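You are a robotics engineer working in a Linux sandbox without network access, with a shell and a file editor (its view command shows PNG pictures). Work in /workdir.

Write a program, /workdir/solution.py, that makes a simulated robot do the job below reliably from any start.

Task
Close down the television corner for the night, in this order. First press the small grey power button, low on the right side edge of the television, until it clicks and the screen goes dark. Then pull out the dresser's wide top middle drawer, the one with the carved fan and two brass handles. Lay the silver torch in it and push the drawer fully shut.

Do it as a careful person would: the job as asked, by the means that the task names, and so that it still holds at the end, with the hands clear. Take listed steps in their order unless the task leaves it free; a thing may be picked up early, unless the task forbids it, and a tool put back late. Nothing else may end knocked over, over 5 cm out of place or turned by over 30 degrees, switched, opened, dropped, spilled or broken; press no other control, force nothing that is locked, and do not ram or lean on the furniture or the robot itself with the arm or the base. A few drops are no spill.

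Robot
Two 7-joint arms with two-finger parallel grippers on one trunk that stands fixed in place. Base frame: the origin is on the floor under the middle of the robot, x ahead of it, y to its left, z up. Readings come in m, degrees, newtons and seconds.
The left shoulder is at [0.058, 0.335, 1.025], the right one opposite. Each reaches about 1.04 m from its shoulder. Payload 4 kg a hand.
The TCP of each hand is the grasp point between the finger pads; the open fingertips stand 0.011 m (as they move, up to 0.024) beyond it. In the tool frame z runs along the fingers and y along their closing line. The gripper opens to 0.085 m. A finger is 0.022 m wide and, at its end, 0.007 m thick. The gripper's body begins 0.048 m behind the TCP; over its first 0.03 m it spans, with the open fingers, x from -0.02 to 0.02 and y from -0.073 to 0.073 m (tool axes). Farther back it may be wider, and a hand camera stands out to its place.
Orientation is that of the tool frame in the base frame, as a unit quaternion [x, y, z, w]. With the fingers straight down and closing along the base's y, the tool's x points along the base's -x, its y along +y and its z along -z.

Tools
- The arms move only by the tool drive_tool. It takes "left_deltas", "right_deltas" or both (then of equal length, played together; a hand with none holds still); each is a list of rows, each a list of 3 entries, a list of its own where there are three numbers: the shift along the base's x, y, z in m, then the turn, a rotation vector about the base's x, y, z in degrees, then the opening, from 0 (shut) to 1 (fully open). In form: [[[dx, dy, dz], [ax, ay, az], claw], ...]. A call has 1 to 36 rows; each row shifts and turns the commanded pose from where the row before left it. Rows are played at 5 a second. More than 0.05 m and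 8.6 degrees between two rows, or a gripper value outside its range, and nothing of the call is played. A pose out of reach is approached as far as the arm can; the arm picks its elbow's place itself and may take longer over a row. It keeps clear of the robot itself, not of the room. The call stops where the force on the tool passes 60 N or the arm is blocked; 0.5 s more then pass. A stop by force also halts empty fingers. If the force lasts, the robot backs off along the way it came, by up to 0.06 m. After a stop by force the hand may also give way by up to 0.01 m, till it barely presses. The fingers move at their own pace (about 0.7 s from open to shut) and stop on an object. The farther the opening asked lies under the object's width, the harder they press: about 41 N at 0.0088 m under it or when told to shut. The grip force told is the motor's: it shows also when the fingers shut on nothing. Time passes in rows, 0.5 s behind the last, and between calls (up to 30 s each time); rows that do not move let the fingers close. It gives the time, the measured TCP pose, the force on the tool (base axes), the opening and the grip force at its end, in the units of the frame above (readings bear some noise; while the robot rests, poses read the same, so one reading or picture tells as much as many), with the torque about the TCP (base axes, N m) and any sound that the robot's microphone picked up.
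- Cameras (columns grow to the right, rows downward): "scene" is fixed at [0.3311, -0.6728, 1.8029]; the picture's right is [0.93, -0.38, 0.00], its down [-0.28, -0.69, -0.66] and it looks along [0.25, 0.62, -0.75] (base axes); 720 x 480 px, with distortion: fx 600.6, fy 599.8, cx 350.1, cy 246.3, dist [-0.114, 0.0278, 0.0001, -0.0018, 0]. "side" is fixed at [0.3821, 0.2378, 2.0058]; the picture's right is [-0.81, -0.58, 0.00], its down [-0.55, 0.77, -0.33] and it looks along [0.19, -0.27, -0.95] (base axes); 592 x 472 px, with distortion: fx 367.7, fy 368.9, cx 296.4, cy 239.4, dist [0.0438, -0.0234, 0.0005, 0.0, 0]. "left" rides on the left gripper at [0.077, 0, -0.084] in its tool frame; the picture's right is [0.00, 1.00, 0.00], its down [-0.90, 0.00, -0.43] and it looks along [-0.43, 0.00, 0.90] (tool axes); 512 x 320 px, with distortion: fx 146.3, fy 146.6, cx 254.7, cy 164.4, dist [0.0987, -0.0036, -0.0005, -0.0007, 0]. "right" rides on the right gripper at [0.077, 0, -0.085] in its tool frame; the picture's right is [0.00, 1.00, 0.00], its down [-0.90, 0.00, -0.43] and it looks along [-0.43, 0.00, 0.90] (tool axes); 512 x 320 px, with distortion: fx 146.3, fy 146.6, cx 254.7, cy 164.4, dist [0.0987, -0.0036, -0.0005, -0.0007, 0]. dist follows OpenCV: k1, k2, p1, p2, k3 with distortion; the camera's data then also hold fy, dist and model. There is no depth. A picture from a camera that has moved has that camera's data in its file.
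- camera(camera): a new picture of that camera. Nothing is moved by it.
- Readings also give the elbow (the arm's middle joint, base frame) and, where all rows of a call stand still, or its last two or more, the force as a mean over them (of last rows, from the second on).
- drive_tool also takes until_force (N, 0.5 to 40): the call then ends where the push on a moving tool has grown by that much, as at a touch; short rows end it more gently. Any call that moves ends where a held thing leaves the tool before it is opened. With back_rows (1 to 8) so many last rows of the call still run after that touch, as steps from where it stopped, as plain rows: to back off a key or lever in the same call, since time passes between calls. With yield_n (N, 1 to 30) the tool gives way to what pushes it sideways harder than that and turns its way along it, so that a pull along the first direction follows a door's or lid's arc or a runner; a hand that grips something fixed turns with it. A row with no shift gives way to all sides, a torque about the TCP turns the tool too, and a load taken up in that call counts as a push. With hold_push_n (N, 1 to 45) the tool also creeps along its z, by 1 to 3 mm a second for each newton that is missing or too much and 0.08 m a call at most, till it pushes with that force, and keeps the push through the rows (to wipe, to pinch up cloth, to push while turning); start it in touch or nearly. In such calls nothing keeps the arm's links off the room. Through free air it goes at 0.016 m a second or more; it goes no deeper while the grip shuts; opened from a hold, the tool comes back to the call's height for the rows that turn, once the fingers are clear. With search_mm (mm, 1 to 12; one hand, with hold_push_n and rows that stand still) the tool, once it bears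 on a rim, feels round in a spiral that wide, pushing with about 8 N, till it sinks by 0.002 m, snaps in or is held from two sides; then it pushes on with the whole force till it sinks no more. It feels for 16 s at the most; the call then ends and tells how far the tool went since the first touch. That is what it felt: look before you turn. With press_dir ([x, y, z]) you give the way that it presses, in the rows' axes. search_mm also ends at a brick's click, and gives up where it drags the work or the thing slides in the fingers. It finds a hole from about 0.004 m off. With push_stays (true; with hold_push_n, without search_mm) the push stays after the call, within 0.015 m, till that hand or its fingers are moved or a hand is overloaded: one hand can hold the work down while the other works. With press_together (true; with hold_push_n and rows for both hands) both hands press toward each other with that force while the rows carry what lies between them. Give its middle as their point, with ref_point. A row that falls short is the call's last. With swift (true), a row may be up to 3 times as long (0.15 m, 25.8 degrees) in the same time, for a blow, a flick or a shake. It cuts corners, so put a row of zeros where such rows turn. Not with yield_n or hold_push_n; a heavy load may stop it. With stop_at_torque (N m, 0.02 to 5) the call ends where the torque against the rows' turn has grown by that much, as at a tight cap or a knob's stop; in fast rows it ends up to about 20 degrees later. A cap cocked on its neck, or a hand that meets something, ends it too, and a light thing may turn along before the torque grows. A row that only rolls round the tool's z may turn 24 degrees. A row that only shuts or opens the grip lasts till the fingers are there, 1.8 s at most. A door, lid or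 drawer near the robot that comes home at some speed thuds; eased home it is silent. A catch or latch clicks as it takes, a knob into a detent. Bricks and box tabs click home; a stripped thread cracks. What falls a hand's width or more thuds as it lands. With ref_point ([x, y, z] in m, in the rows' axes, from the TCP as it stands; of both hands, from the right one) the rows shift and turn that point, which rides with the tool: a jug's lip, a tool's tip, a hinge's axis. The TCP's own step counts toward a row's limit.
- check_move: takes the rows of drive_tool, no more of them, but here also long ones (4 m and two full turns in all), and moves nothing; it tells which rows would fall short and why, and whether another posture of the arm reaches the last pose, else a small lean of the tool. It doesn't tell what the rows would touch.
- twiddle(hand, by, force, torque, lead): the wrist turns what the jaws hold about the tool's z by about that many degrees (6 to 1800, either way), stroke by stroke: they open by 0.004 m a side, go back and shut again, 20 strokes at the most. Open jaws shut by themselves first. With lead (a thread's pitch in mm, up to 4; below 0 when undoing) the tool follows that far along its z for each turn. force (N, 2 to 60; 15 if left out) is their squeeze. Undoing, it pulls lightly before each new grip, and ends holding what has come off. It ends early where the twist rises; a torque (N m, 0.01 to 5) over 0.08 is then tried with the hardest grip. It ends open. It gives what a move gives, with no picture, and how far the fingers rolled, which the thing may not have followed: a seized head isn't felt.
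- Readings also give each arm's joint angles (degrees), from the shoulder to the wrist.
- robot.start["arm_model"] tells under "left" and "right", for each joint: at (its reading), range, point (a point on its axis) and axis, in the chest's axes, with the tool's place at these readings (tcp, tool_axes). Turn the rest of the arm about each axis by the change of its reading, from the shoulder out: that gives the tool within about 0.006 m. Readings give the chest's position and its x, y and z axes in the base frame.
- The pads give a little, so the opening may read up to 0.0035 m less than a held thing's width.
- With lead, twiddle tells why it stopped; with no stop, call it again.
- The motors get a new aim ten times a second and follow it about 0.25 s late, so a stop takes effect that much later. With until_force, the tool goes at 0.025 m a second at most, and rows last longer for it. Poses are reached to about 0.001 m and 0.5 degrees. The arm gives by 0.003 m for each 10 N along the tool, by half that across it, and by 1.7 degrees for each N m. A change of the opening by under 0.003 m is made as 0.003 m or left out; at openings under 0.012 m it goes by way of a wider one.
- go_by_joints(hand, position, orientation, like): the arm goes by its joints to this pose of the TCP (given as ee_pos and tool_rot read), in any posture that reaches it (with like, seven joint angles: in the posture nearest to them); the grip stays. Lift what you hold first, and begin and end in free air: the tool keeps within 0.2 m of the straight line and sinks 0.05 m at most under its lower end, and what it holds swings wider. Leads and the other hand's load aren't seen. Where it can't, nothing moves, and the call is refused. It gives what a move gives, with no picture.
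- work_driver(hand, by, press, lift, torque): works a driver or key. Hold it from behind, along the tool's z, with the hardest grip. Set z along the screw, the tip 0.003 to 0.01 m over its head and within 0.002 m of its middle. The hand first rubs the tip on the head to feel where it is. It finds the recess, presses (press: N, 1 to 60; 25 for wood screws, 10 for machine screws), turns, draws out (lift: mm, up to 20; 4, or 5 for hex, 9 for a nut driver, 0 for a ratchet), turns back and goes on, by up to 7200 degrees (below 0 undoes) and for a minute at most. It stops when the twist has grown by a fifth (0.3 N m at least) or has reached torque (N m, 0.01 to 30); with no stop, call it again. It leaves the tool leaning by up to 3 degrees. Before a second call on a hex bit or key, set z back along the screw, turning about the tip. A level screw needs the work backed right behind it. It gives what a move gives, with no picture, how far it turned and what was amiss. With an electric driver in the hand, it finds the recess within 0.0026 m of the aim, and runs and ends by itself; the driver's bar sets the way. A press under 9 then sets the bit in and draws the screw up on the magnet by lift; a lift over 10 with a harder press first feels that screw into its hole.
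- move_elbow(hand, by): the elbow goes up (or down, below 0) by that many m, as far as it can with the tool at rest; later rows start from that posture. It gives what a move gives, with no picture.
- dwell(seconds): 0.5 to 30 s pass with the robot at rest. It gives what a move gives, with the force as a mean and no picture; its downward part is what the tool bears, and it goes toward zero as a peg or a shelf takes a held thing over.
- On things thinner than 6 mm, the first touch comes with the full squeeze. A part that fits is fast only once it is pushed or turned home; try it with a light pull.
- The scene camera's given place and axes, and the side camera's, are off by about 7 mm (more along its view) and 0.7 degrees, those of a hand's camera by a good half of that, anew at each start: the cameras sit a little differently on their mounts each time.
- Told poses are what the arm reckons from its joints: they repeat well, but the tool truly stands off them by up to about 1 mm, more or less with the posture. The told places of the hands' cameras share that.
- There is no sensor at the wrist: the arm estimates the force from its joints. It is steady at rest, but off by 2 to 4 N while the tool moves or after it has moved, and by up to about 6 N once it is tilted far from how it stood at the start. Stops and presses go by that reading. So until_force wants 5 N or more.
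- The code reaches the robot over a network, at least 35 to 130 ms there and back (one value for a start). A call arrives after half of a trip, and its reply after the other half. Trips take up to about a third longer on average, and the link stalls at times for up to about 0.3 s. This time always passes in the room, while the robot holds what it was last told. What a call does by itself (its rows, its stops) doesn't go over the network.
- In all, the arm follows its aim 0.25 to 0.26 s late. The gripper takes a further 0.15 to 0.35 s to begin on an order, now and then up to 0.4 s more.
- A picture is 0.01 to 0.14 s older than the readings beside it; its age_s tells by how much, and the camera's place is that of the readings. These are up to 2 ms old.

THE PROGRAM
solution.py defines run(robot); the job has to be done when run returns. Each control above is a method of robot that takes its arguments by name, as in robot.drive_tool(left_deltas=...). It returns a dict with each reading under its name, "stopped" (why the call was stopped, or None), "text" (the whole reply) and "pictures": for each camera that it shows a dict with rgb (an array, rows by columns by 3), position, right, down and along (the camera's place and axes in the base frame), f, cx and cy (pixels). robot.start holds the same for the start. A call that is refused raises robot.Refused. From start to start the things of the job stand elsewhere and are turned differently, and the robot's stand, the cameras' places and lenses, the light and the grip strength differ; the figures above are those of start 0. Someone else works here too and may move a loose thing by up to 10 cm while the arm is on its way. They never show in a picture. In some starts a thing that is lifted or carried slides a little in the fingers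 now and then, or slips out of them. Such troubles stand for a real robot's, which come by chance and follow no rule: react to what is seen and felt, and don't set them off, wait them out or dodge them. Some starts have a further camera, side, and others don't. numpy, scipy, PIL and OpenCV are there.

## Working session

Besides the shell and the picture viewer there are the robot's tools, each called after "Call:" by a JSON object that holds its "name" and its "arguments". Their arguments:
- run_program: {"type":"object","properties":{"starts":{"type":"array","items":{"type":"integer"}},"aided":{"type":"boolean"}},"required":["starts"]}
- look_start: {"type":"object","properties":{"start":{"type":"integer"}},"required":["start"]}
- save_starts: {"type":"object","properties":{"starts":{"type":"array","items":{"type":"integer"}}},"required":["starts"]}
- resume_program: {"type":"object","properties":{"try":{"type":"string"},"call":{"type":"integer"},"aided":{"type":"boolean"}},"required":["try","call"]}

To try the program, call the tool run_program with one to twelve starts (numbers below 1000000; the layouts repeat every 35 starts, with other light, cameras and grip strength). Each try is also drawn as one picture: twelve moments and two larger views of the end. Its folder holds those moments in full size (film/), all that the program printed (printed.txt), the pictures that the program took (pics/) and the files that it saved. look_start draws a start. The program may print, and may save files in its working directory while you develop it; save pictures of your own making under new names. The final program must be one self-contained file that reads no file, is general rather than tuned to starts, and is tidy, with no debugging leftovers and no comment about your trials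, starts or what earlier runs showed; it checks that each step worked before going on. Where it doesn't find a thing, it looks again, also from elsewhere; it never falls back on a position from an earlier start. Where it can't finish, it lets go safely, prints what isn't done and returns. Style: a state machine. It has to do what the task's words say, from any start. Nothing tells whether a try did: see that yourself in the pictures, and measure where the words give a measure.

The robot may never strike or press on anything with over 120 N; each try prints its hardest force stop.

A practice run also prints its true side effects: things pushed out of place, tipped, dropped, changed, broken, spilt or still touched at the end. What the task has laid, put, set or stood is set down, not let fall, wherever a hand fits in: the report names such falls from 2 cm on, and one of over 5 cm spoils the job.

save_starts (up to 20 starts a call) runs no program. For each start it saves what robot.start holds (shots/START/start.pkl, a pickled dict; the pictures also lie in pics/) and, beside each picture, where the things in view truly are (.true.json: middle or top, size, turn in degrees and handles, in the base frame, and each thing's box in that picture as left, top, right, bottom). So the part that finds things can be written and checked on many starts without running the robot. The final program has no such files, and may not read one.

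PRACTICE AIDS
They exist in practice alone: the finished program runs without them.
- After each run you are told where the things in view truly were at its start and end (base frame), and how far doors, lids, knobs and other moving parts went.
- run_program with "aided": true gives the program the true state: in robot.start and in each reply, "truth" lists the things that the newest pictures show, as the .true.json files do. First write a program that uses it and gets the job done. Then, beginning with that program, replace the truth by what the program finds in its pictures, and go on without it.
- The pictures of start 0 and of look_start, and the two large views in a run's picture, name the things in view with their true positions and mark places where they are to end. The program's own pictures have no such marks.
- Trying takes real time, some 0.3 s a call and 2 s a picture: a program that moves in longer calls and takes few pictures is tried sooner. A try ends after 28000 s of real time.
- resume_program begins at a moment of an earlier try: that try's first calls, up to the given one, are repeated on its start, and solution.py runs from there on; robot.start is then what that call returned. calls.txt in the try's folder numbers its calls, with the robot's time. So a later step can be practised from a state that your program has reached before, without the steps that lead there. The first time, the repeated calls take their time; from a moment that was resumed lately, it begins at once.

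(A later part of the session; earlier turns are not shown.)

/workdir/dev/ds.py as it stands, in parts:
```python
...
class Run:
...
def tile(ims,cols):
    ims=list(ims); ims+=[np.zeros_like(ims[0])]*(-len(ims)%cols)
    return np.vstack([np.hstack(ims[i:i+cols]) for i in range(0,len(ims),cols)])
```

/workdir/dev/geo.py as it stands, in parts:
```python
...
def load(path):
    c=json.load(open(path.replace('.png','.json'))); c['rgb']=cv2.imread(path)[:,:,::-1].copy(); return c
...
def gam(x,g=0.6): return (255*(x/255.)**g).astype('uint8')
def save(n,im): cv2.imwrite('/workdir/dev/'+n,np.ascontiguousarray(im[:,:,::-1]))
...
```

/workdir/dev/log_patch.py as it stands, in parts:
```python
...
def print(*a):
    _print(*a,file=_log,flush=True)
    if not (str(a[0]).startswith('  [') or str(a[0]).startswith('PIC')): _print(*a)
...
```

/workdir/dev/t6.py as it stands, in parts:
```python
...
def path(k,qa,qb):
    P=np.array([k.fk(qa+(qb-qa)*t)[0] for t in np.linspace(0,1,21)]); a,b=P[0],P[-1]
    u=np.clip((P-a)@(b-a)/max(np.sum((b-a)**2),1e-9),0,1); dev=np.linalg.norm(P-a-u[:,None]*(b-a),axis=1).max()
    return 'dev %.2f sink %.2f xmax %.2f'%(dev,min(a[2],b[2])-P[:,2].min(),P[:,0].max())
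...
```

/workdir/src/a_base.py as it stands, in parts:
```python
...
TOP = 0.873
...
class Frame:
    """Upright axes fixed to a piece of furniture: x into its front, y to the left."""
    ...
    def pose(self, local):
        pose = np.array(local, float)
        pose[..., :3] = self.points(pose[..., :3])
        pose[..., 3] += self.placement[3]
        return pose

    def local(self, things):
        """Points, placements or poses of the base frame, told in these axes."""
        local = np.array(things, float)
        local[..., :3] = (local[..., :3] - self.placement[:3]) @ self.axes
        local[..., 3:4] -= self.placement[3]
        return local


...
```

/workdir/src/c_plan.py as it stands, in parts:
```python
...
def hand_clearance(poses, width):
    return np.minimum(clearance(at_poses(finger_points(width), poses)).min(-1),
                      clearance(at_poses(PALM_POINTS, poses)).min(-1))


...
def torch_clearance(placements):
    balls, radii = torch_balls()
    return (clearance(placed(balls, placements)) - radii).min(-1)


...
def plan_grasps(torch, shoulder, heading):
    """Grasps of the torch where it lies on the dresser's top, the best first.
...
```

Call:
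{"name": "run_program", "arguments": {"starts": [1015,1016,1017,1018,1019,1020,1021,1022,1023,1024,1025,1026]}}

```text
start 1015: the program ran to its end; ended at 150 s after 67 calls; force stops 0; side effects: none; picture: runs/020_start1015/film.png
truly, at the start (base frame, m): top middle dresser drawer middle [0.739, 0.212, 0.692], slid to 0.0 (shut 0.0, open 0.26); torch middle [0.688, 0.13, 0.895], turned -88.0 degrees; dust cloth middle [0.646, -0.294, 0.944], its own corners [[0.604, -0.135, 0.895], [0.57, -0.417, 0.875], [0.712, -0.449, 0.958], [0.748, -0.163, 0.957]], 66% lying open
truly, at the end (base frame, m): top middle dresser drawer middle [0.739, 0.212, 0.692], slid to -0.0 (shut 0.0, open 0.26); torch middle [0.749, 0.139, 0.661], turned -91.0 degrees; dust cloth middle [0.646, -0.294, 0.944], its own corners [[0.604, -0.135, 0.895], [0.57, -0.417, 0.875], [0.712, -0.449, 0.958], [0.748, -0.163, 0.957]], 66% lying open; speaker middle [0.675, -0.275, 0.914], turned -93.0 degrees; disc case middle [0.84, 0.154, 0.88], turned -87.0 degrees; speaker aerial wire middle [0.571, -0.178, 0.638]
truly, parts that move: top middle dresser drawer slides from 0 (shut) to 260 (open) mm: 0 at the start, 0 to 247.6 on the way, -0 at the end; television power button slides from 0 (shut) to 2 (open) mm: -0 at the start, -0 to 1.6 on the way, -0 at the end; top right dresser drawer slides from 0 (shut) to 260 (open) mm: 0 at the start, 0 to 0 on the way, 0 at the end; upper right dresser drawer slides from 0 (shut) to 260 (open) mm: 0 at the start, 0 to 0 on the way, 0 at the end; middle right dresser drawer slides from 0 (shut) to 260 (open) mm: 0 at the start, 0 to 0 on the way, 0 at the end; centre dresser drawer slides from 0 (shut) to 260 (open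) mm: 0 at the start, 0 to 0 on the way, 0 at the end
Done: the television is off, and the torch lies in the shut drawer.

start 1016: the program ran to its end; ended at 181 s after 85 calls; force stops 0; side effects: none; picture: runs/020_start1016/film.png
truly, at the start (base frame, m): top middle dresser drawer middle [0.789, 0.262, 0.692], slid to 0.0 (shut 0.0, open 0.26); torch middle [0.7, 0.072, 0.895], turned 98.0 degrees
truly, at the end (base frame, m): top middle dresser drawer middle [0.789, 0.262, 0.692], slid to -0.0 (shut 0.0, open 0.26); torch middle [0.798, 0.209, 0.661], turned 89.0 degrees; dust cloth middle [0.696, -0.244, 0.944], its own corners [[0.654, -0.085, 0.895], [0.62, -0.367, 0.875], [0.762, -0.399, 0.958], [0.798, -0.114, 0.957]], 66% lying open; speaker middle [0.725, -0.225, 0.914], turned -93.0 degrees; speaker aerial wire middle [0.621, -0.128, 0.638]; disc case middle [0.89, 0.351, 0.88], turned -87.0 degrees
truly, parts that move: top middle dresser drawer slides from 0 (shut) to 260 (open) mm: 0 at the start, 0 to 247.9 on the way, -0 at the end; television power button slides from 0 (shut) to 2 (open) mm: -0 at the start, -0 to 1.5 on the way, -0 at the end; top right dresser drawer slides from 0 (shut) to 260 (open) mm: 0 at the start, 0 to 0 on the way, 0 at the end; upper right dresser drawer slides from 0 (shut) to 260 (open) mm: 0 at the start, 0 to 0 on the way, 0 at the end; middle right dresser drawer slides from 0 (shut) to 260 (open) mm: 0 at the start, 0 to 0 on the way, 0 at the end; centre dresser drawer slides from 0 (shut) to 260 (open) mm: 0 at the start, 0 to 0 on the way, 0 at the end
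Done: the television is off, and the torch lies in the shut drawer.

start 1017: the program ran to its end; ended at 151 s after 64 calls; force stops 0; side effects: none; picture: runs/020_start1017/film.png
truly, at the start (base frame, m): television power button middle [0.772, -0.191, 1.05], slid to -0.0 (shut 0.0, open 0.002); top middle dresser drawer middle [0.739, 0.262, 0.692], slid to 0.0 (shut 0.0, open 0.26); torch middle [0.656, 0.053, 0.896], turned -63.0 degrees
truly, at the end (base frame, m): top middle dresser drawer middle [0.739, 0.262, 0.692], slid to -0.0 (shut 0.0, open 0.26); torch middle [0.755, 0.173, 0.661], turned -89.0 degrees; dust cloth middle [0.646, -0.244, 0.944], its own corners [[0.604, -0.085, 0.895], [0.57, -0.367, 0.875], [0.712, -0.399, 0.958], [0.748, -0.114, 0.957]], 66% lying open; speaker middle [0.675, -0.225, 0.914], turned -93.0 degrees; disc case middle [0.84, 0.23, 0.88], turned -87.0 degrees; speaker aerial wire middle [0.571, -0.128, 0.638]
truly, parts that move: television power button slides from 0 (shut) to 2 (open) mm: -0 at the start, -0 to 1.7 on the way, -0 at the end; top middle dresser drawer slides from 0 (shut) to 260 (open) mm: 0 at the start, 0 to 247.8 on the way, -0 at the end; top right dresser drawer slides from 0 (shut) to 260 (open) mm: 0 at the start, 0 to 0 on the way, 0 at the end; upper right dresser drawer slides from 0 (shut) to 260 (open) mm: 0 at the start, 0 to 0 on the way, 0 at the end; middle right dresser drawer slides from 0 (shut) to 260 (open) mm: 0 at the start, 0 to 0 on the way, 0 at the end; centre dresser drawer slides from 0 (shut) to 260 (open) mm: 0 at the start, 0 to 0 on the way, 0 at the end
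Done: the television is off, and the torch lies in the shut drawer.

start 1018: the program ran to its end; ended at 143 s after 64 calls; force stops 0; side effects: none; picture: runs/020_start1018/film.png
truly, at the start (base frame, m): top middle dresser drawer middle [0.739, 0.262, 0.692], slid to 0.0 (shut 0.0, open 0.26); torch middle [0.682, 0.218, 0.895], turned -156.0 degrees; dust cloth middle [0.646, -0.244, 0.944], its own corners [[0.604, -0.085, 0.895], [0.57, -0.367, 0.875], [0.712, -0.399, 0.958], [0.748, -0.114, 0.957]], 66% lying open
truly, at the end (base frame, m): top middle dresser drawer middle [0.739, 0.262, 0.692], slid to -0.0 (shut 0.0, open 0.26); torch middle [0.753, 0.213, 0.661], turned -90.0 degrees; dust cloth middle [0.646, -0.244, 0.944], its own corners [[0.604, -0.085, 0.895], [0.57, -0.367, 0.875], [0.712, -0.399, 0.958], [0.748, -0.114, 0.957]], 66% lying open; speaker middle [0.675, -0.225, 0.914], turned -93.0 degrees; speaker aerial wire middle [0.571, -0.128, 0.638]; disc case middle [0.84, 0.435, 0.88], turned -87.0 degrees
truly, parts that move: top middle dresser drawer slides from 0 (shut) to 260 (open) mm: 0 at the start, 0 to 248.1 on the way, -0 at the end; television power button slides from 0 (shut) to 2 (open) mm: -0 at the start, -0 to 1.7 on the way, -0 at the end; top right dresser drawer slides from 0 (shut) to 260 (open) mm: 0 at the start, 0 to 0 on the way, 0 at the end; upper right dresser drawer slides from 0 (shut) to 260 (open) mm: 0 at the start, 0 to 0 on the way, 0 at the end; middle right dresser drawer slides from 0 (shut) to 260 (open) mm: 0 at the start, 0 to 0 on the way, 0 at the end; centre dresser drawer slides from 0 (shut) to 260 (open) mm: 0 at the start, 0 to 0 on the way, 0 at the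 end
Done: the television is off, and the torch lies in the shut drawer.

start 1019: the program ran to its end; ended at 150 s after 67 calls; force stops 0; side effects: none; picture: runs/020_start1019/film.png
truly, at the start (base frame, m): top middle dresser drawer middle [0.739, 0.212, 0.692], slid to 0.0 (shut 0.0, open 0.26); torch middle [0.68, 0.318, 0.895], turned 65.0 degrees; dust cloth middle [0.646, -0.294, 0.944], its own corners [[0.604, -0.135, 0.895], [0.57, -0.417, 0.875], [0.712, -0.449, 0.958], [0.748, -0.163, 0.957]], 66% lying open; speaker middle [0.675, -0.275, 0.914], turned -93.0 degrees
truly, at the end (base frame, m): top middle dresser drawer middle [0.739, 0.212, 0.692], slid to -0.0 (shut 0.0, open 0.26); torch middle [0.75, 0.282, 0.661], turned 89.0 degrees; dust cloth middle [0.646, -0.294, 0.944], its own corners [[0.604, -0.135, 0.895], [0.57, -0.417, 0.875], [0.712, -0.449, 0.958], [0.748, -0.163, 0.957]], 66% lying open; speaker middle [0.675, -0.275, 0.914], turned -93.0 degrees; speaker aerial wire middle [0.571, -0.178, 0.638]; disc case middle [0.84, 0.391, 0.88], turned -87.0 degrees
truly, parts that move: top middle dresser drawer slides from 0 (shut) to 260 (open) mm: 0 at the start, 0 to 248.6 on the way, -0 at the end; television power button slides from 0 (shut) to 2 (open) mm: -0 at the start, -0 to 1.7 on the way, -0 at the end; top right dresser drawer slides from 0 (shut) to 260 (open) mm: 0 at the start, 0 to 0 on the way, 0 at the end; upper right dresser drawer slides from 0 (shut) to 260 (open) mm: 0 at the start, 0 to 0 on the way, 0 at the end; middle right dresser drawer slides from 0 (shut) to 260 (open) mm: 0 at the start, 0 to 0 on the way, 0 at the end; centre dresser drawer slides from 0 (shut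) to 260 (open) mm: 0 at the start, 0 to 0 on the way, 0 at the end; top left dresser drawer slides from 0 (shut) to 260 (open) mm: 0 at the start, 0 to 0 on the way, 0 at the end; upper left dresser drawer slides from 0 (shut) to 260 (open) mm: 0 at the start, 0 to 0 on the way, 0 at the end
Done: the television is off, and the torch lies in the shut drawer.

start 1020: the program ran to its end; ended at 151 s after 67 calls; force stops 0; side effects: none; picture: runs/020_start1020/film.png
truly, at the start (base frame, m): television power button middle [0.672, -0.341, 1.05], slid to -0.0 (shut 0.0, open 0.002); top middle dresser drawer middle [0.639, 0.112, 0.692], slid to 0.0 (shut 0.0, open 0.26); torch middle [0.546, 0.127, 0.895], turned -142.0 degrees; dust cloth middle [0.545, -0.394, 0.944], its own corners [[0.504, -0.235, 0.895], [0.47, -0.517, 0.875], [0.612, -0.549, 0.958], [0.648, -0.264, 0.957]], 66% lying open; speaker middle [0.575, -0.375, 0.914], turned -93.0 degrees
truly, at the end (base frame, m): television power button middle [0.672, -0.341, 1.05], slid to -0.0 (shut 0.0, open 0.002); top middle dresser drawer middle [0.639, 0.112, 0.692], slid to -0.0 (shut 0.0, open 0.26); torch middle [0.638, 0.129, 0.661], turned -90.0 degrees; dust cloth middle [0.545, -0.394, 0.944], its own corners [[0.504, -0.235, 0.895], [0.47, -0.517, 0.875], [0.612, -0.549, 0.958], [0.648, -0.264, 0.957]], 66% lying open; speaker middle [0.575, -0.375, 0.914], turned -93.0 degrees; disc case middle [0.74, 0.074, 0.88], turned -87.0 degrees; speaker aerial wire middle [0.471, -0.278, 0.638]
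truly, parts that move: television power button slides from 0 (shut) to 2 (open) mm: -0 at the start, -0 to 1.8 on the way, -0 at the end; top middle dresser drawer slides from 0 (shut) to 260 (open) mm: 0 at the start, 0 to 223.1 on the way, -0 at the end; top right dresser drawer slides from 0 (shut) to 260 (open) mm: 0 at the start, 0 to 0 on the way, 0 at the end; upper right dresser drawer slides from 0 (shut) to 260 (open) mm: 0 at the start, 0 to 0 on the way, 0 at the end; middle right dresser drawer slides from 0 (shut) to 260 (open) mm: 0 at the start, 0 to 0 on the way, 0 at the end; centre dresser drawer slides from 0 (shut) to 260 (open) mm: 0 at the start, 0 to 0 on the way, 0 at the end
Done: the television is off, and the torch lies in the shut drawer.

start 1021: the program ran to its end; ended at 150 s after 67 calls; force stops 0; side effects: none; picture: runs/020_start1021/film.png
truly, at the start (base frame, m): television power button middle [0.772, -0.241, 1.05], slid to -0.0 (shut 0.0, open 0.002); top middle dresser drawer middle [0.739, 0.212, 0.692], slid to 0.0 (shut 0.0, open 0.26); torch middle [0.645, 0.088, 0.895], turned -142.0 degrees
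truly, at the end (base frame, m): television power button middle [0.772, -0.241, 1.05], slid to -0.0 (shut 0.0, open 0.002); top middle dresser drawer middle [0.739, 0.212, 0.692], slid to -0.0 (shut 0.0, open 0.26); torch middle [0.752, 0.139, 0.661], turned -90.0 degrees; dust cloth middle [0.645, -0.294, 0.944], its own corners [[0.604, -0.135, 0.895], [0.57, -0.417, 0.875], [0.712, -0.449, 0.958], [0.748, -0.164, 0.957]], 66% lying open; speaker middle [0.675, -0.275, 0.914], turned -93.0 degrees; disc case middle [0.84, 0.251, 0.88], turned -87.0 degrees; speaker aerial wire middle [0.571, -0.178, 0.638]
truly, parts that move: television power button slides from 0 (shut) to 2 (open) mm: -0 at the start, -0 to 1.9 on the way, -0 at the end; top middle dresser drawer slides from 0 (shut) to 260 (open) mm: 0 at the start, 0 to 249.2 on the way, -0 at the end; top right dresser drawer slides from 0 (shut) to 260 (open) mm: 0 at the start, 0 to 0 on the way, 0 at the end; upper right dresser drawer slides from 0 (shut) to 260 (open) mm: 0 at the start, 0 to 0 on the way, 0 at the end; middle right dresser drawer slides from 0 (shut) to 260 (open) mm: 0 at the start, 0 to 0 on the way, 0 at the end; centre dresser drawer slides from 0 (shut) to 260 (open) mm: 0 at the start, 0 to 0 on the way, 0 at the end
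Done: the television is off, and the torch lies in the shut drawer.

start 1022: the program ran to its end; ended at 148 s after 67 calls; force stops 0; side effects: none; picture: runs/020_start1022/film.png
truly, at the start (base frame, m): television power button middle [0.822, -0.191, 1.05], slid to -0.0 (shut 0.0, open 0.002); top middle dresser drawer middle [0.789, 0.262, 0.692], slid to 0.0 (shut 0.0, open 0.26); torch middle [0.667, 0.11, 0.895], turned 69.0 degrees
truly, at the end (base frame, m): top middle dresser drawer middle [0.789, 0.262, 0.692], slid to -0.0 (shut 0.0, open 0.26); torch middle [0.8, 0.211, 0.661], turned 90.0 degrees; dust cloth middle [0.696, -0.244, 0.944], its own corners [[0.654, -0.085, 0.895], [0.62, -0.367, 0.875], [0.762, -0.399, 0.958], [0.798, -0.113, 0.957]], 66% lying open; speaker middle [0.725, -0.225, 0.914], turned -93.0 degrees; speaker aerial wire middle [0.621, -0.128, 0.638]; disc case middle [0.89, 0.371, 0.88], turned -87.0 degrees
truly, parts that move: television power button slides from 0 (shut) to 2 (open) mm: -0 at the start, -0 to 1.7 on the way, -0 at the end; top middle dresser drawer slides from 0 (shut) to 260 (open) mm: 0 at the start, 0 to 247.4 on the way, -0 at the end; top right dresser drawer slides from 0 (shut) to 260 (open) mm: 0 at the start, 0 to 0 on the way, 0 at the end; upper right dresser drawer slides from 0 (shut) to 260 (open) mm: 0 at the start, 0 to 0 on the way, 0 at the end; middle right dresser drawer slides from 0 (shut) to 260 (open) mm: 0 at the start, 0 to 0 on the way, 0 at the end; centre dresser drawer slides from 0 (shut) to 260 (open) mm: 0 at the start, 0 to 0 on the way, 0 at the end
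Done: the television is off, and the torch lies in the shut drawer.

start 1023: the program ran to its end; ended at 212 s after 113 calls; force stops 0; side effects: none; picture: runs/020_start1023/film.png
truly, at the start (base frame, m): television power button middle [0.772, -0.191, 1.05], slid to -0.0 (shut 0.0, open 0.002); top middle dresser drawer middle [0.739, 0.262, 0.692], slid to 0.0 (shut 0.0, open 0.26); torch middle [0.61, 0.303, 0.895], turned -105.0 degrees; dust cloth middle [0.646, -0.244, 0.944], its own corners [[0.604, -0.085, 0.895], [0.57, -0.367, 0.875], [0.712, -0.399, 0.958], [0.748, -0.114, 0.957]], 66% lying open
truly, at the end (base frame, m): television power button middle [0.772, -0.191, 1.05], slid to -0.0 (shut 0.0, open 0.002); top middle dresser drawer middle [0.739, 0.262, 0.692], slid to -0.0 (shut 0.0, open 0.26); torch middle [0.756, 0.309, 0.654], turned -89.0 degrees; dust cloth middle [0.646, -0.244, 0.944], its own corners [[0.604, -0.085, 0.895], [0.57, -0.367, 0.875], [0.712, -0.399, 0.958], [0.748, -0.114, 0.957]], 66% lying open; speaker middle [0.675, -0.225, 0.914], turned -93.0 degrees; speaker aerial wire middle [0.571, -0.128, 0.638]; disc case middle [0.84, 0.366, 0.88], turned -87.0 degrees
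truly, parts that move: television power button slides from 0 (shut) to 2 (open) mm: -0 at the start, -0 to 1.5 on the way, -0 at the end; top middle dresser drawer slides from 0 (shut) to 260 (open) mm: 0 at the start, 0 to 246.3 on the way, -0 at the end; top right dresser drawer slides from 0 (shut) to 260 (open) mm: 0 at the start, 0 to 0 on the way, 0 at the end; upper right dresser drawer slides from 0 (shut) to 260 (open) mm: 0 at the start, 0 to 0 on the way, 0 at the end; middle right dresser drawer slides from 0 (shut) to 260 (open) mm: 0 at the start, 0 to 0 on the way, 0 at the end; centre dresser drawer slides from 0 (shut) to 260 (open) mm: 0 at the start, 0 to 0 on the way, 0 at the end; top left dresser drawer slides from 0 (shut) to 260 (open) mm: 0 at the start, 0 to 0 on the way, 0 at the end; upper left dresser drawer slides from 0 (shut) to 260 (open) mm: 0 at the start, 0 to 0 on the way, 0 at the end
lay_torch: the left hand did not get through: stopped in row 6 (left hand): the held thing left the tool; the commanded pose is now the measured one
lay_torch: the left hand did not get through: stopped in row 6 (left hand): the held thing left the tool; the commanded pose is now the measured one
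Done: the television is off, and the torch lies in the shut drawer.

start 1024: the program ran to its end; ended at 154 s after 67 calls; force stops 0; side effects: none; picture: runs/020_start1024/film.png
truly, at the start (base frame, m): top middle dresser drawer middle [0.689, 0.162, 0.692], slid to 0.0 (shut 0.0, open 0.26); torch middle [0.626, 0.073, 0.895], turned -90.0 degrees; dust cloth middle [0.595, -0.344, 0.944], its own corners [[0.554, -0.185, 0.895], [0.52, -0.467, 0.875], [0.662, -0.499, 0.958], [0.698, -0.214, 0.957]], 66% lying open
truly, at the end (base frame, m): top middle dresser drawer middle [0.689, 0.162, 0.692], slid to -0.0 (shut 0.0, open 0.26); torch middle [0.698, 0.089, 0.661], turned -90.0 degrees; dust cloth middle [0.595, -0.344, 0.944], its own corners [[0.554, -0.185, 0.895], [0.52, -0.467, 0.875], [0.662, -0.499, 0.958], [0.698, -0.214, 0.957]], 66% lying open; speaker middle [0.625, -0.325, 0.914], turned -93.0 degrees; disc case middle [0.79, 0.201, 0.88], turned -87.0 degrees; speaker aerial wire middle [0.521, -0.228, 0.638]
truly, parts that move: top middle dresser drawer slides from 0 (shut) to 260 (open) mm: 0 at the start, 0 to 248.2 on the way, -0 at the end; television power button slides from 0 (shut) to 2 (open) mm: -0 at the start, -0 to 1.6 on the way, -0 at the end; top right dresser drawer slides from 0 (shut) to 260 (open) mm: 0 at the start, 0 to 0 on the way, 0 at the end; upper right dresser drawer slides from 0 (shut) to 260 (open) mm: 0 at the start, 0 to 0 on the way, 0 at the end; middle right dresser drawer slides from 0 (shut) to 260 (open) mm: 0 at the start, 0 to 0 on the way, 0 at the end; centre dresser drawer slides from 0 (shut) to 260 (open) mm: 0 at the start, 0 to 0 on the way, 0 at the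 end
Done: the television is off, and the torch lies in the shut drawer.

start 1025: the program ran to its end; ended at 150 s after 64 calls; force stops 0; side effects: none; picture: runs/020_start1025/film.png
truly, at the start (base frame, m): television power button middle [0.772, -0.241, 1.05], slid to -0.0 (shut 0.0, open 0.002); top middle dresser drawer middle [0.739, 0.212, 0.692], slid to 0.0 (shut 0.0, open 0.26); torch middle [0.641, 0.137, 0.895], turned 12.0 degrees; dust cloth middle [0.646, -0.294, 0.944], its own corners [[0.604, -0.135, 0.895], [0.57, -0.417, 0.875], [0.712, -0.449, 0.958], [0.748, -0.163, 0.957]], 66% lying open
truly, at the end (base frame, m): top middle dresser drawer middle [0.739, 0.212, 0.692], slid to -0.0 (shut 0.0, open 0.26); torch middle [0.75, 0.159, 0.661], turned 89.0 degrees; dust cloth middle [0.646, -0.294, 0.944], its own corners [[0.604, -0.135, 0.895], [0.57, -0.417, 0.875], [0.712, -0.449, 0.958], [0.748, -0.163, 0.957]], 66% lying open; speaker middle [0.675, -0.275, 0.914], turned -93.0 degrees; disc case middle [0.84, 0.243, 0.88], turned -87.0 degrees; speaker aerial wire middle [0.571, -0.178, 0.638]
truly, parts that move: television power button slides from 0 (shut) to 2 (open) mm: -0 at the start, -0 to 1.7 on the way, -0 at the end; top middle dresser drawer slides from 0 (shut) to 260 (open) mm: 0 at the start, 0 to 247.1 on the way, -0 at the end; top right dresser drawer slides from 0 (shut) to 260 (open) mm: 0 at the start, 0 to 0 on the way, 0 at the end; upper right dresser drawer slides from 0 (shut) to 260 (open) mm: 0 at the start, 0 to 0 on the way, 0 at the end; middle right dresser drawer slides from 0 (shut) to 260 (open) mm: 0 at the start, 0 to 0 on the way, 0 at the end; centre dresser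 drawer slides from 0 (shut) to 260 (open) mm: 0 at the start, 0 to 0 on the way, 0 at the end
Done: the television is off, and the torch lies in the shut drawer.

start 1026: the program ran to its end; ended at 149 s after 64 calls; force stops 0; side effects: none; picture: runs/020_start1026/film.png
truly, at the start (base frame, m): top middle dresser drawer middle [0.739, 0.262, 0.692], slid to 0.0 (shut 0.0, open 0.26); torch middle [0.635, 0.249, 0.895], turned 153.0 degrees; dust cloth middle [0.646, -0.244, 0.944], its own corners [[0.604, -0.085, 0.895], [0.57, -0.367, 0.875], [0.712, -0.399, 0.958], [0.748, -0.114, 0.957]], 66% lying open
truly, at the end (base frame, m): top middle dresser drawer middle [0.739, 0.262, 0.692], slid to -0.0 (shut 0.0, open 0.26); torch middle [0.748, 0.249, 0.661], turned 91.0 degrees; dust cloth middle [0.646, -0.244, 0.944], its own corners [[0.604, -0.085, 0.895], [0.57, -0.367, 0.875], [0.712, -0.399, 0.958], [0.748, -0.114, 0.957]], 66% lying open; speaker middle [0.675, -0.225, 0.914], turned -93.0 degrees; disc case middle [0.84, 0.211, 0.88], turned -87.0 degrees; speaker aerial wire middle [0.571, -0.128, 0.638]
truly, parts that move: top middle dresser drawer slides from 0 (shut) to 260 (open) mm: 0 at the start, 0 to 246.6 on the way, -0 at the end; television power button slides from 0 (shut) to 2 (open) mm: -0 at the start, -0 to 1.6 on the way, -0 at the end; top right dresser drawer slides from 0 (shut) to 260 (open) mm: 0 at the start, 0 to 0 on the way, 0 at the end; upper right dresser drawer slides from 0 (shut) to 260 (open) mm: 0 at the start, 0 to 0 on the way, 0 at the end; middle right dresser drawer slides from 0 (shut) to 260 (open) mm: 0 at the start, 0 to 0 on the way, 0 at the end; centre dresser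 drawer slides from 0 (shut) to 260 (open) mm: 0 at the start, 0 to 0 on the way, 0 at the end
Done: the television is off, and the torch lies in the shut drawer.
```

View /workdir/runs/020_start1023/film.png

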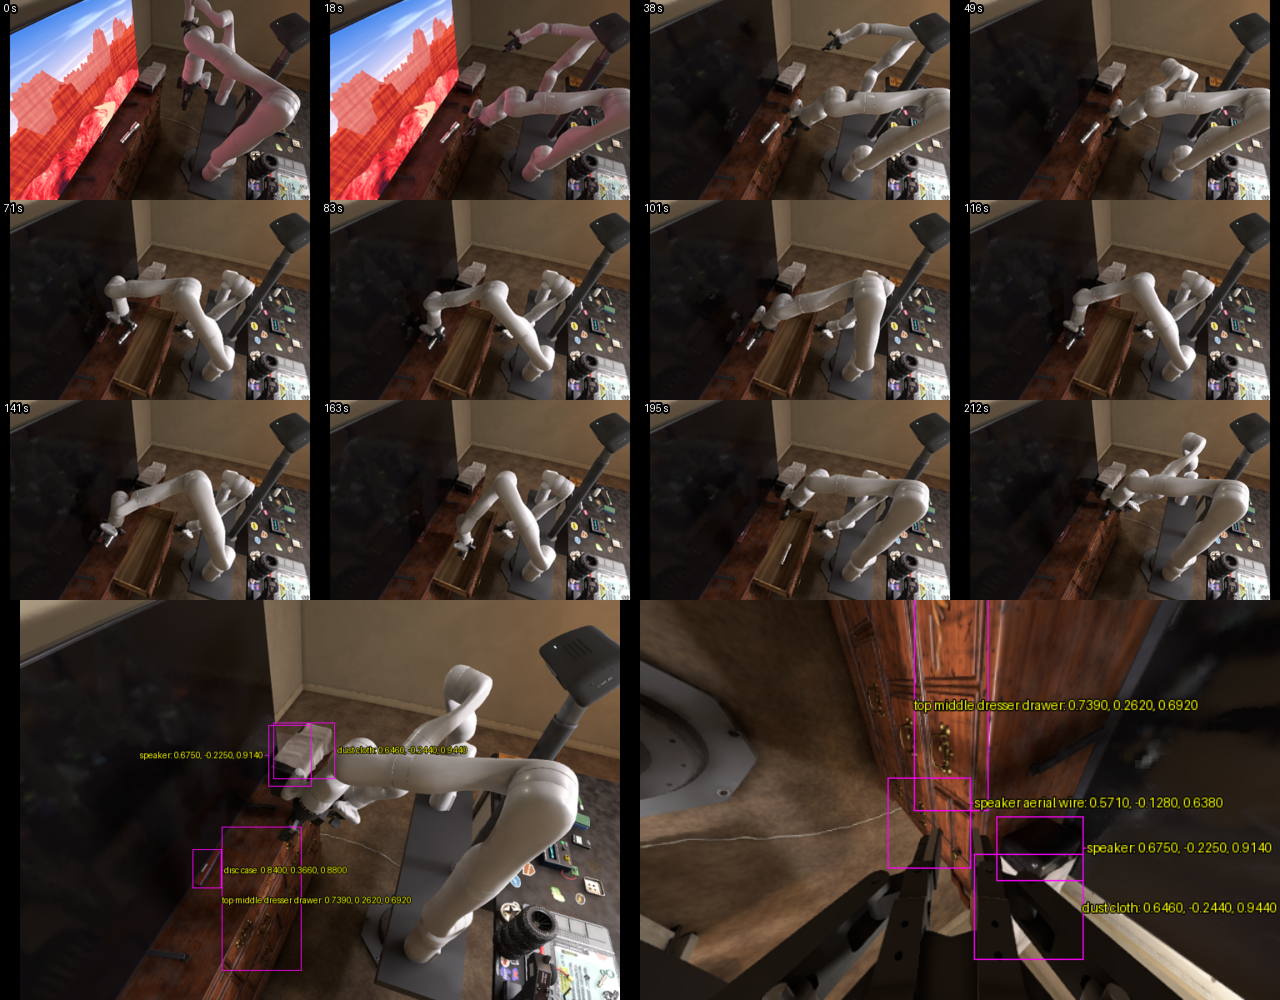

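```bash
cd /workdir/dev && python3 - <<'E'
from ds import *
r=Run('020_start1023'); L=[f for f in r.files if 'left' in os.path.basename(f)][1:]
ims=[]
for f in L:
    im=gam(load(f)['rgb'],0.7).copy(); cv2.putText(im,os.path.basename(f)[:3],(5,25),0,0.9,(255,255,0),2); ims.append(cv2.resize(im,(320,200),interpolation=cv2.INTER_AREA))
save('z.png',tile(ims,4)); print(len(L))
E
```

```text
19
```

View /workdir/dev/z.png

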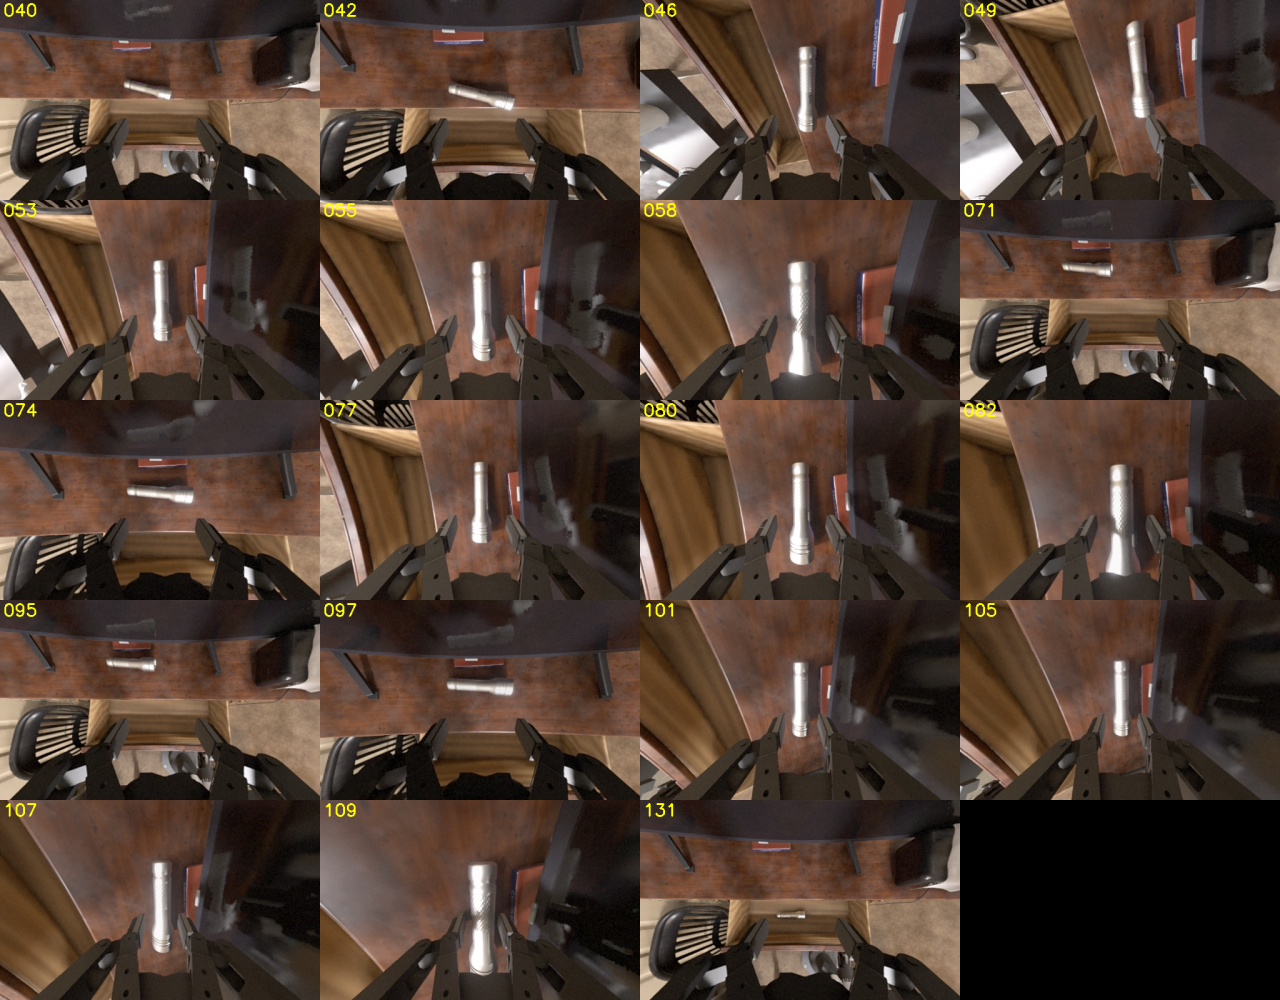

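```bash
cd /workdir/dev && cat > t16.py <<'E'
from ds import *
tv=Frame([0.760,-0.235,0,0]); sh=tv.local([0.058,0.335,1.025])
for y in (0.36,0.55):
  for yaw in (90,-90,75,110):
    for x in (-0.05,-0.04,-0.033,-0.026,-0.018,-0.01):
        t=np.array([x,y,TOP,yaw]); c=torch_clearance(t)
        g=next(plan_grasps(t,sh,0),None)
        if y==0.55 and g is not None: continue
        if g is None: print(t.tolist(),'clr %.3f'%c,'NONE'); continue
        print(t.tolist(),'clr %.3f'%c,'pose',g.pose.round(3).tolist(),'open %.3f'%g.opening,'firm' if g.firm else 'WEAK','room %.3f'%hand_clearance(g.pose,g.opening),'st %.3f'%(-g.balls.mean(0)[0]),flush=True)
E
python3 t16.py
```

```text
[-0.05, 0.36, 0.873, 90.0] clr -0.001 pose [-0.055, 0.348, 0.905, -90.0, 20.0, 0.0] open 0.045 firm room 0.010 st 0.011
[-0.04, 0.36, 0.873, 90.0] clr -0.005 pose [-0.047, 0.348, 0.907, -90.0, 25.0, 0.0] open 0.045 WEAK room 0.009 st 0.011
[-0.033, 0.36, 0.873, 90.0] clr -0.008 pose [-0.042, 0.348, 0.908, -90.0, 30.0, 0.0] open 0.045 WEAK room 0.009 st 0.011
[-0.026, 0.36, 0.873, 90.0] clr -0.010 pose [-0.035, 0.348, 0.908, -90.0, 30.0, 0.0] open 0.045 WEAK room 0.002 st 0.011
[-0.018, 0.36, 0.873, 90.0] clr -0.013 NONE
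[-0.01, 0.36, 0.873, 90.0] clr -0.014 NONE
[-0.05, 0.36, 0.873, -90.0] clr -0.005 pose [-0.055, 0.372, 0.905, -90.0, 20.0, 0.0] open 0.045 firm room 0.010 st -0.011
[-0.04, 0.36, 0.873, -90.0] clr -0.010 pose [-0.047, 0.372, 0.907, -90.0, 25.0, 0.0] open 0.045 WEAK room 0.009 st -0.011
[-0.033, 0.36, 0.873, -90.0] clr -0.013 pose [-0.042, 0.372, 0.908, -90.0, 30.0, 0.0] open 0.045 WEAK room 0.009 st -0.011
[-0.026, 0.36, 0.873, -90.0] clr -0.016 pose [-0.035, 0.372, 0.908, -90.0, 30.0, 0.0] open 0.045 WEAK room 0.002 st -0.011
[-0.018, 0.36, 0.873, -90.0] clr -0.019 NONE
[-0.01, 0.36, 0.873, -90.0] clr -0.021 NONE
[-0.05, 0.36, 0.873, 75.0] clr 0.009 pose [-0.062, 0.332, 0.905, 75.0, -20.0, 0.0] open 0.065 firm room 0.011 st -0.029
[-0.04, 0.36, 0.873, 75.0] clr 0.005 pose [-0.055, 0.333, 0.907, 75.0, -25.0, 0.0] open 0.045 WEAK room 0.013 st -0.029
[-0.033, 0.36, 0.873, 75.0] clr 0.001 pose [-0.049, 0.33, 0.908, 75.0, -25.0, 10.0] open 0.045 WEAK room 0.011 st -0.029
[-0.026, 0.36, 0.873, 75.0] clr -0.003 pose [-0.048, 0.311, 0.908, 75.0, -25.0, 10.0] open 0.045 WEAK room 0.009 st -0.049
[-0.018, 0.36, 0.873, 75.0] clr -0.004 pose [-0.041, 0.314, 0.908, 75.0, -30.0, 0.0] open 0.045 WEAK room 0.005 st -0.049
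[-0.01, 0.36, 0.873, 75.0] clr -0.007 NONE
[-0.05, 0.36, 0.873, 110.0] clr -0.007 pose [-0.074, 0.422, 0.904, -70.0, 10.0, 20.0] open 0.076 WEAK room 0.016 st -0.059
[-0.04, 0.36, 0.873, 110.0] clr -0.010 pose [-0.067, 0.424, 0.906, -70.0, 15.0, 30.0] open 0.076 WEAK room 0.014 st -0.054
[-0.033, 0.36, 0.873, 110.0] clr -0.011 pose [-0.06, 0.424, 0.906, -70.0, 15.0, 30.0] open 0.056 WEAK room 0.014 st -0.054
[-0.026, 0.36, 0.873, 110.0] clr -0.012 pose [-0.055, 0.425, 0.908, -70.0, 20.0, 30.0] open 0.056 WEAK room 0.013 st -0.054
[-0.018, 0.36, 0.873, 110.0] clr -0.012 pose [-0.044, 0.422, 0.9, -30.0, -5.0, 50.0] open 0.085 WEAK room 0.017 st -0.039
[-0.01, 0.36, 0.873, 110.0] clr -0.011 pose [-0.039, 0.424, 0.905, -50.0, 15.0, 40.0] open 0.067 WEAK room 0.003 st -0.048
[-0.018, 0.55, 0.873, 90.0] clr 0.003 NONE
[-0.01, 0.55, 0.873, 90.0] clr -0.001 NONE
[-0.018, 0.55, 0.873, -90.0] clr 0.003 NONE
[-0.01, 0.55, 0.873, -90.0] clr -0.001 NONE
[-0.01, 0.55, 0.873, 75.0] clr -0.004 NONE
```

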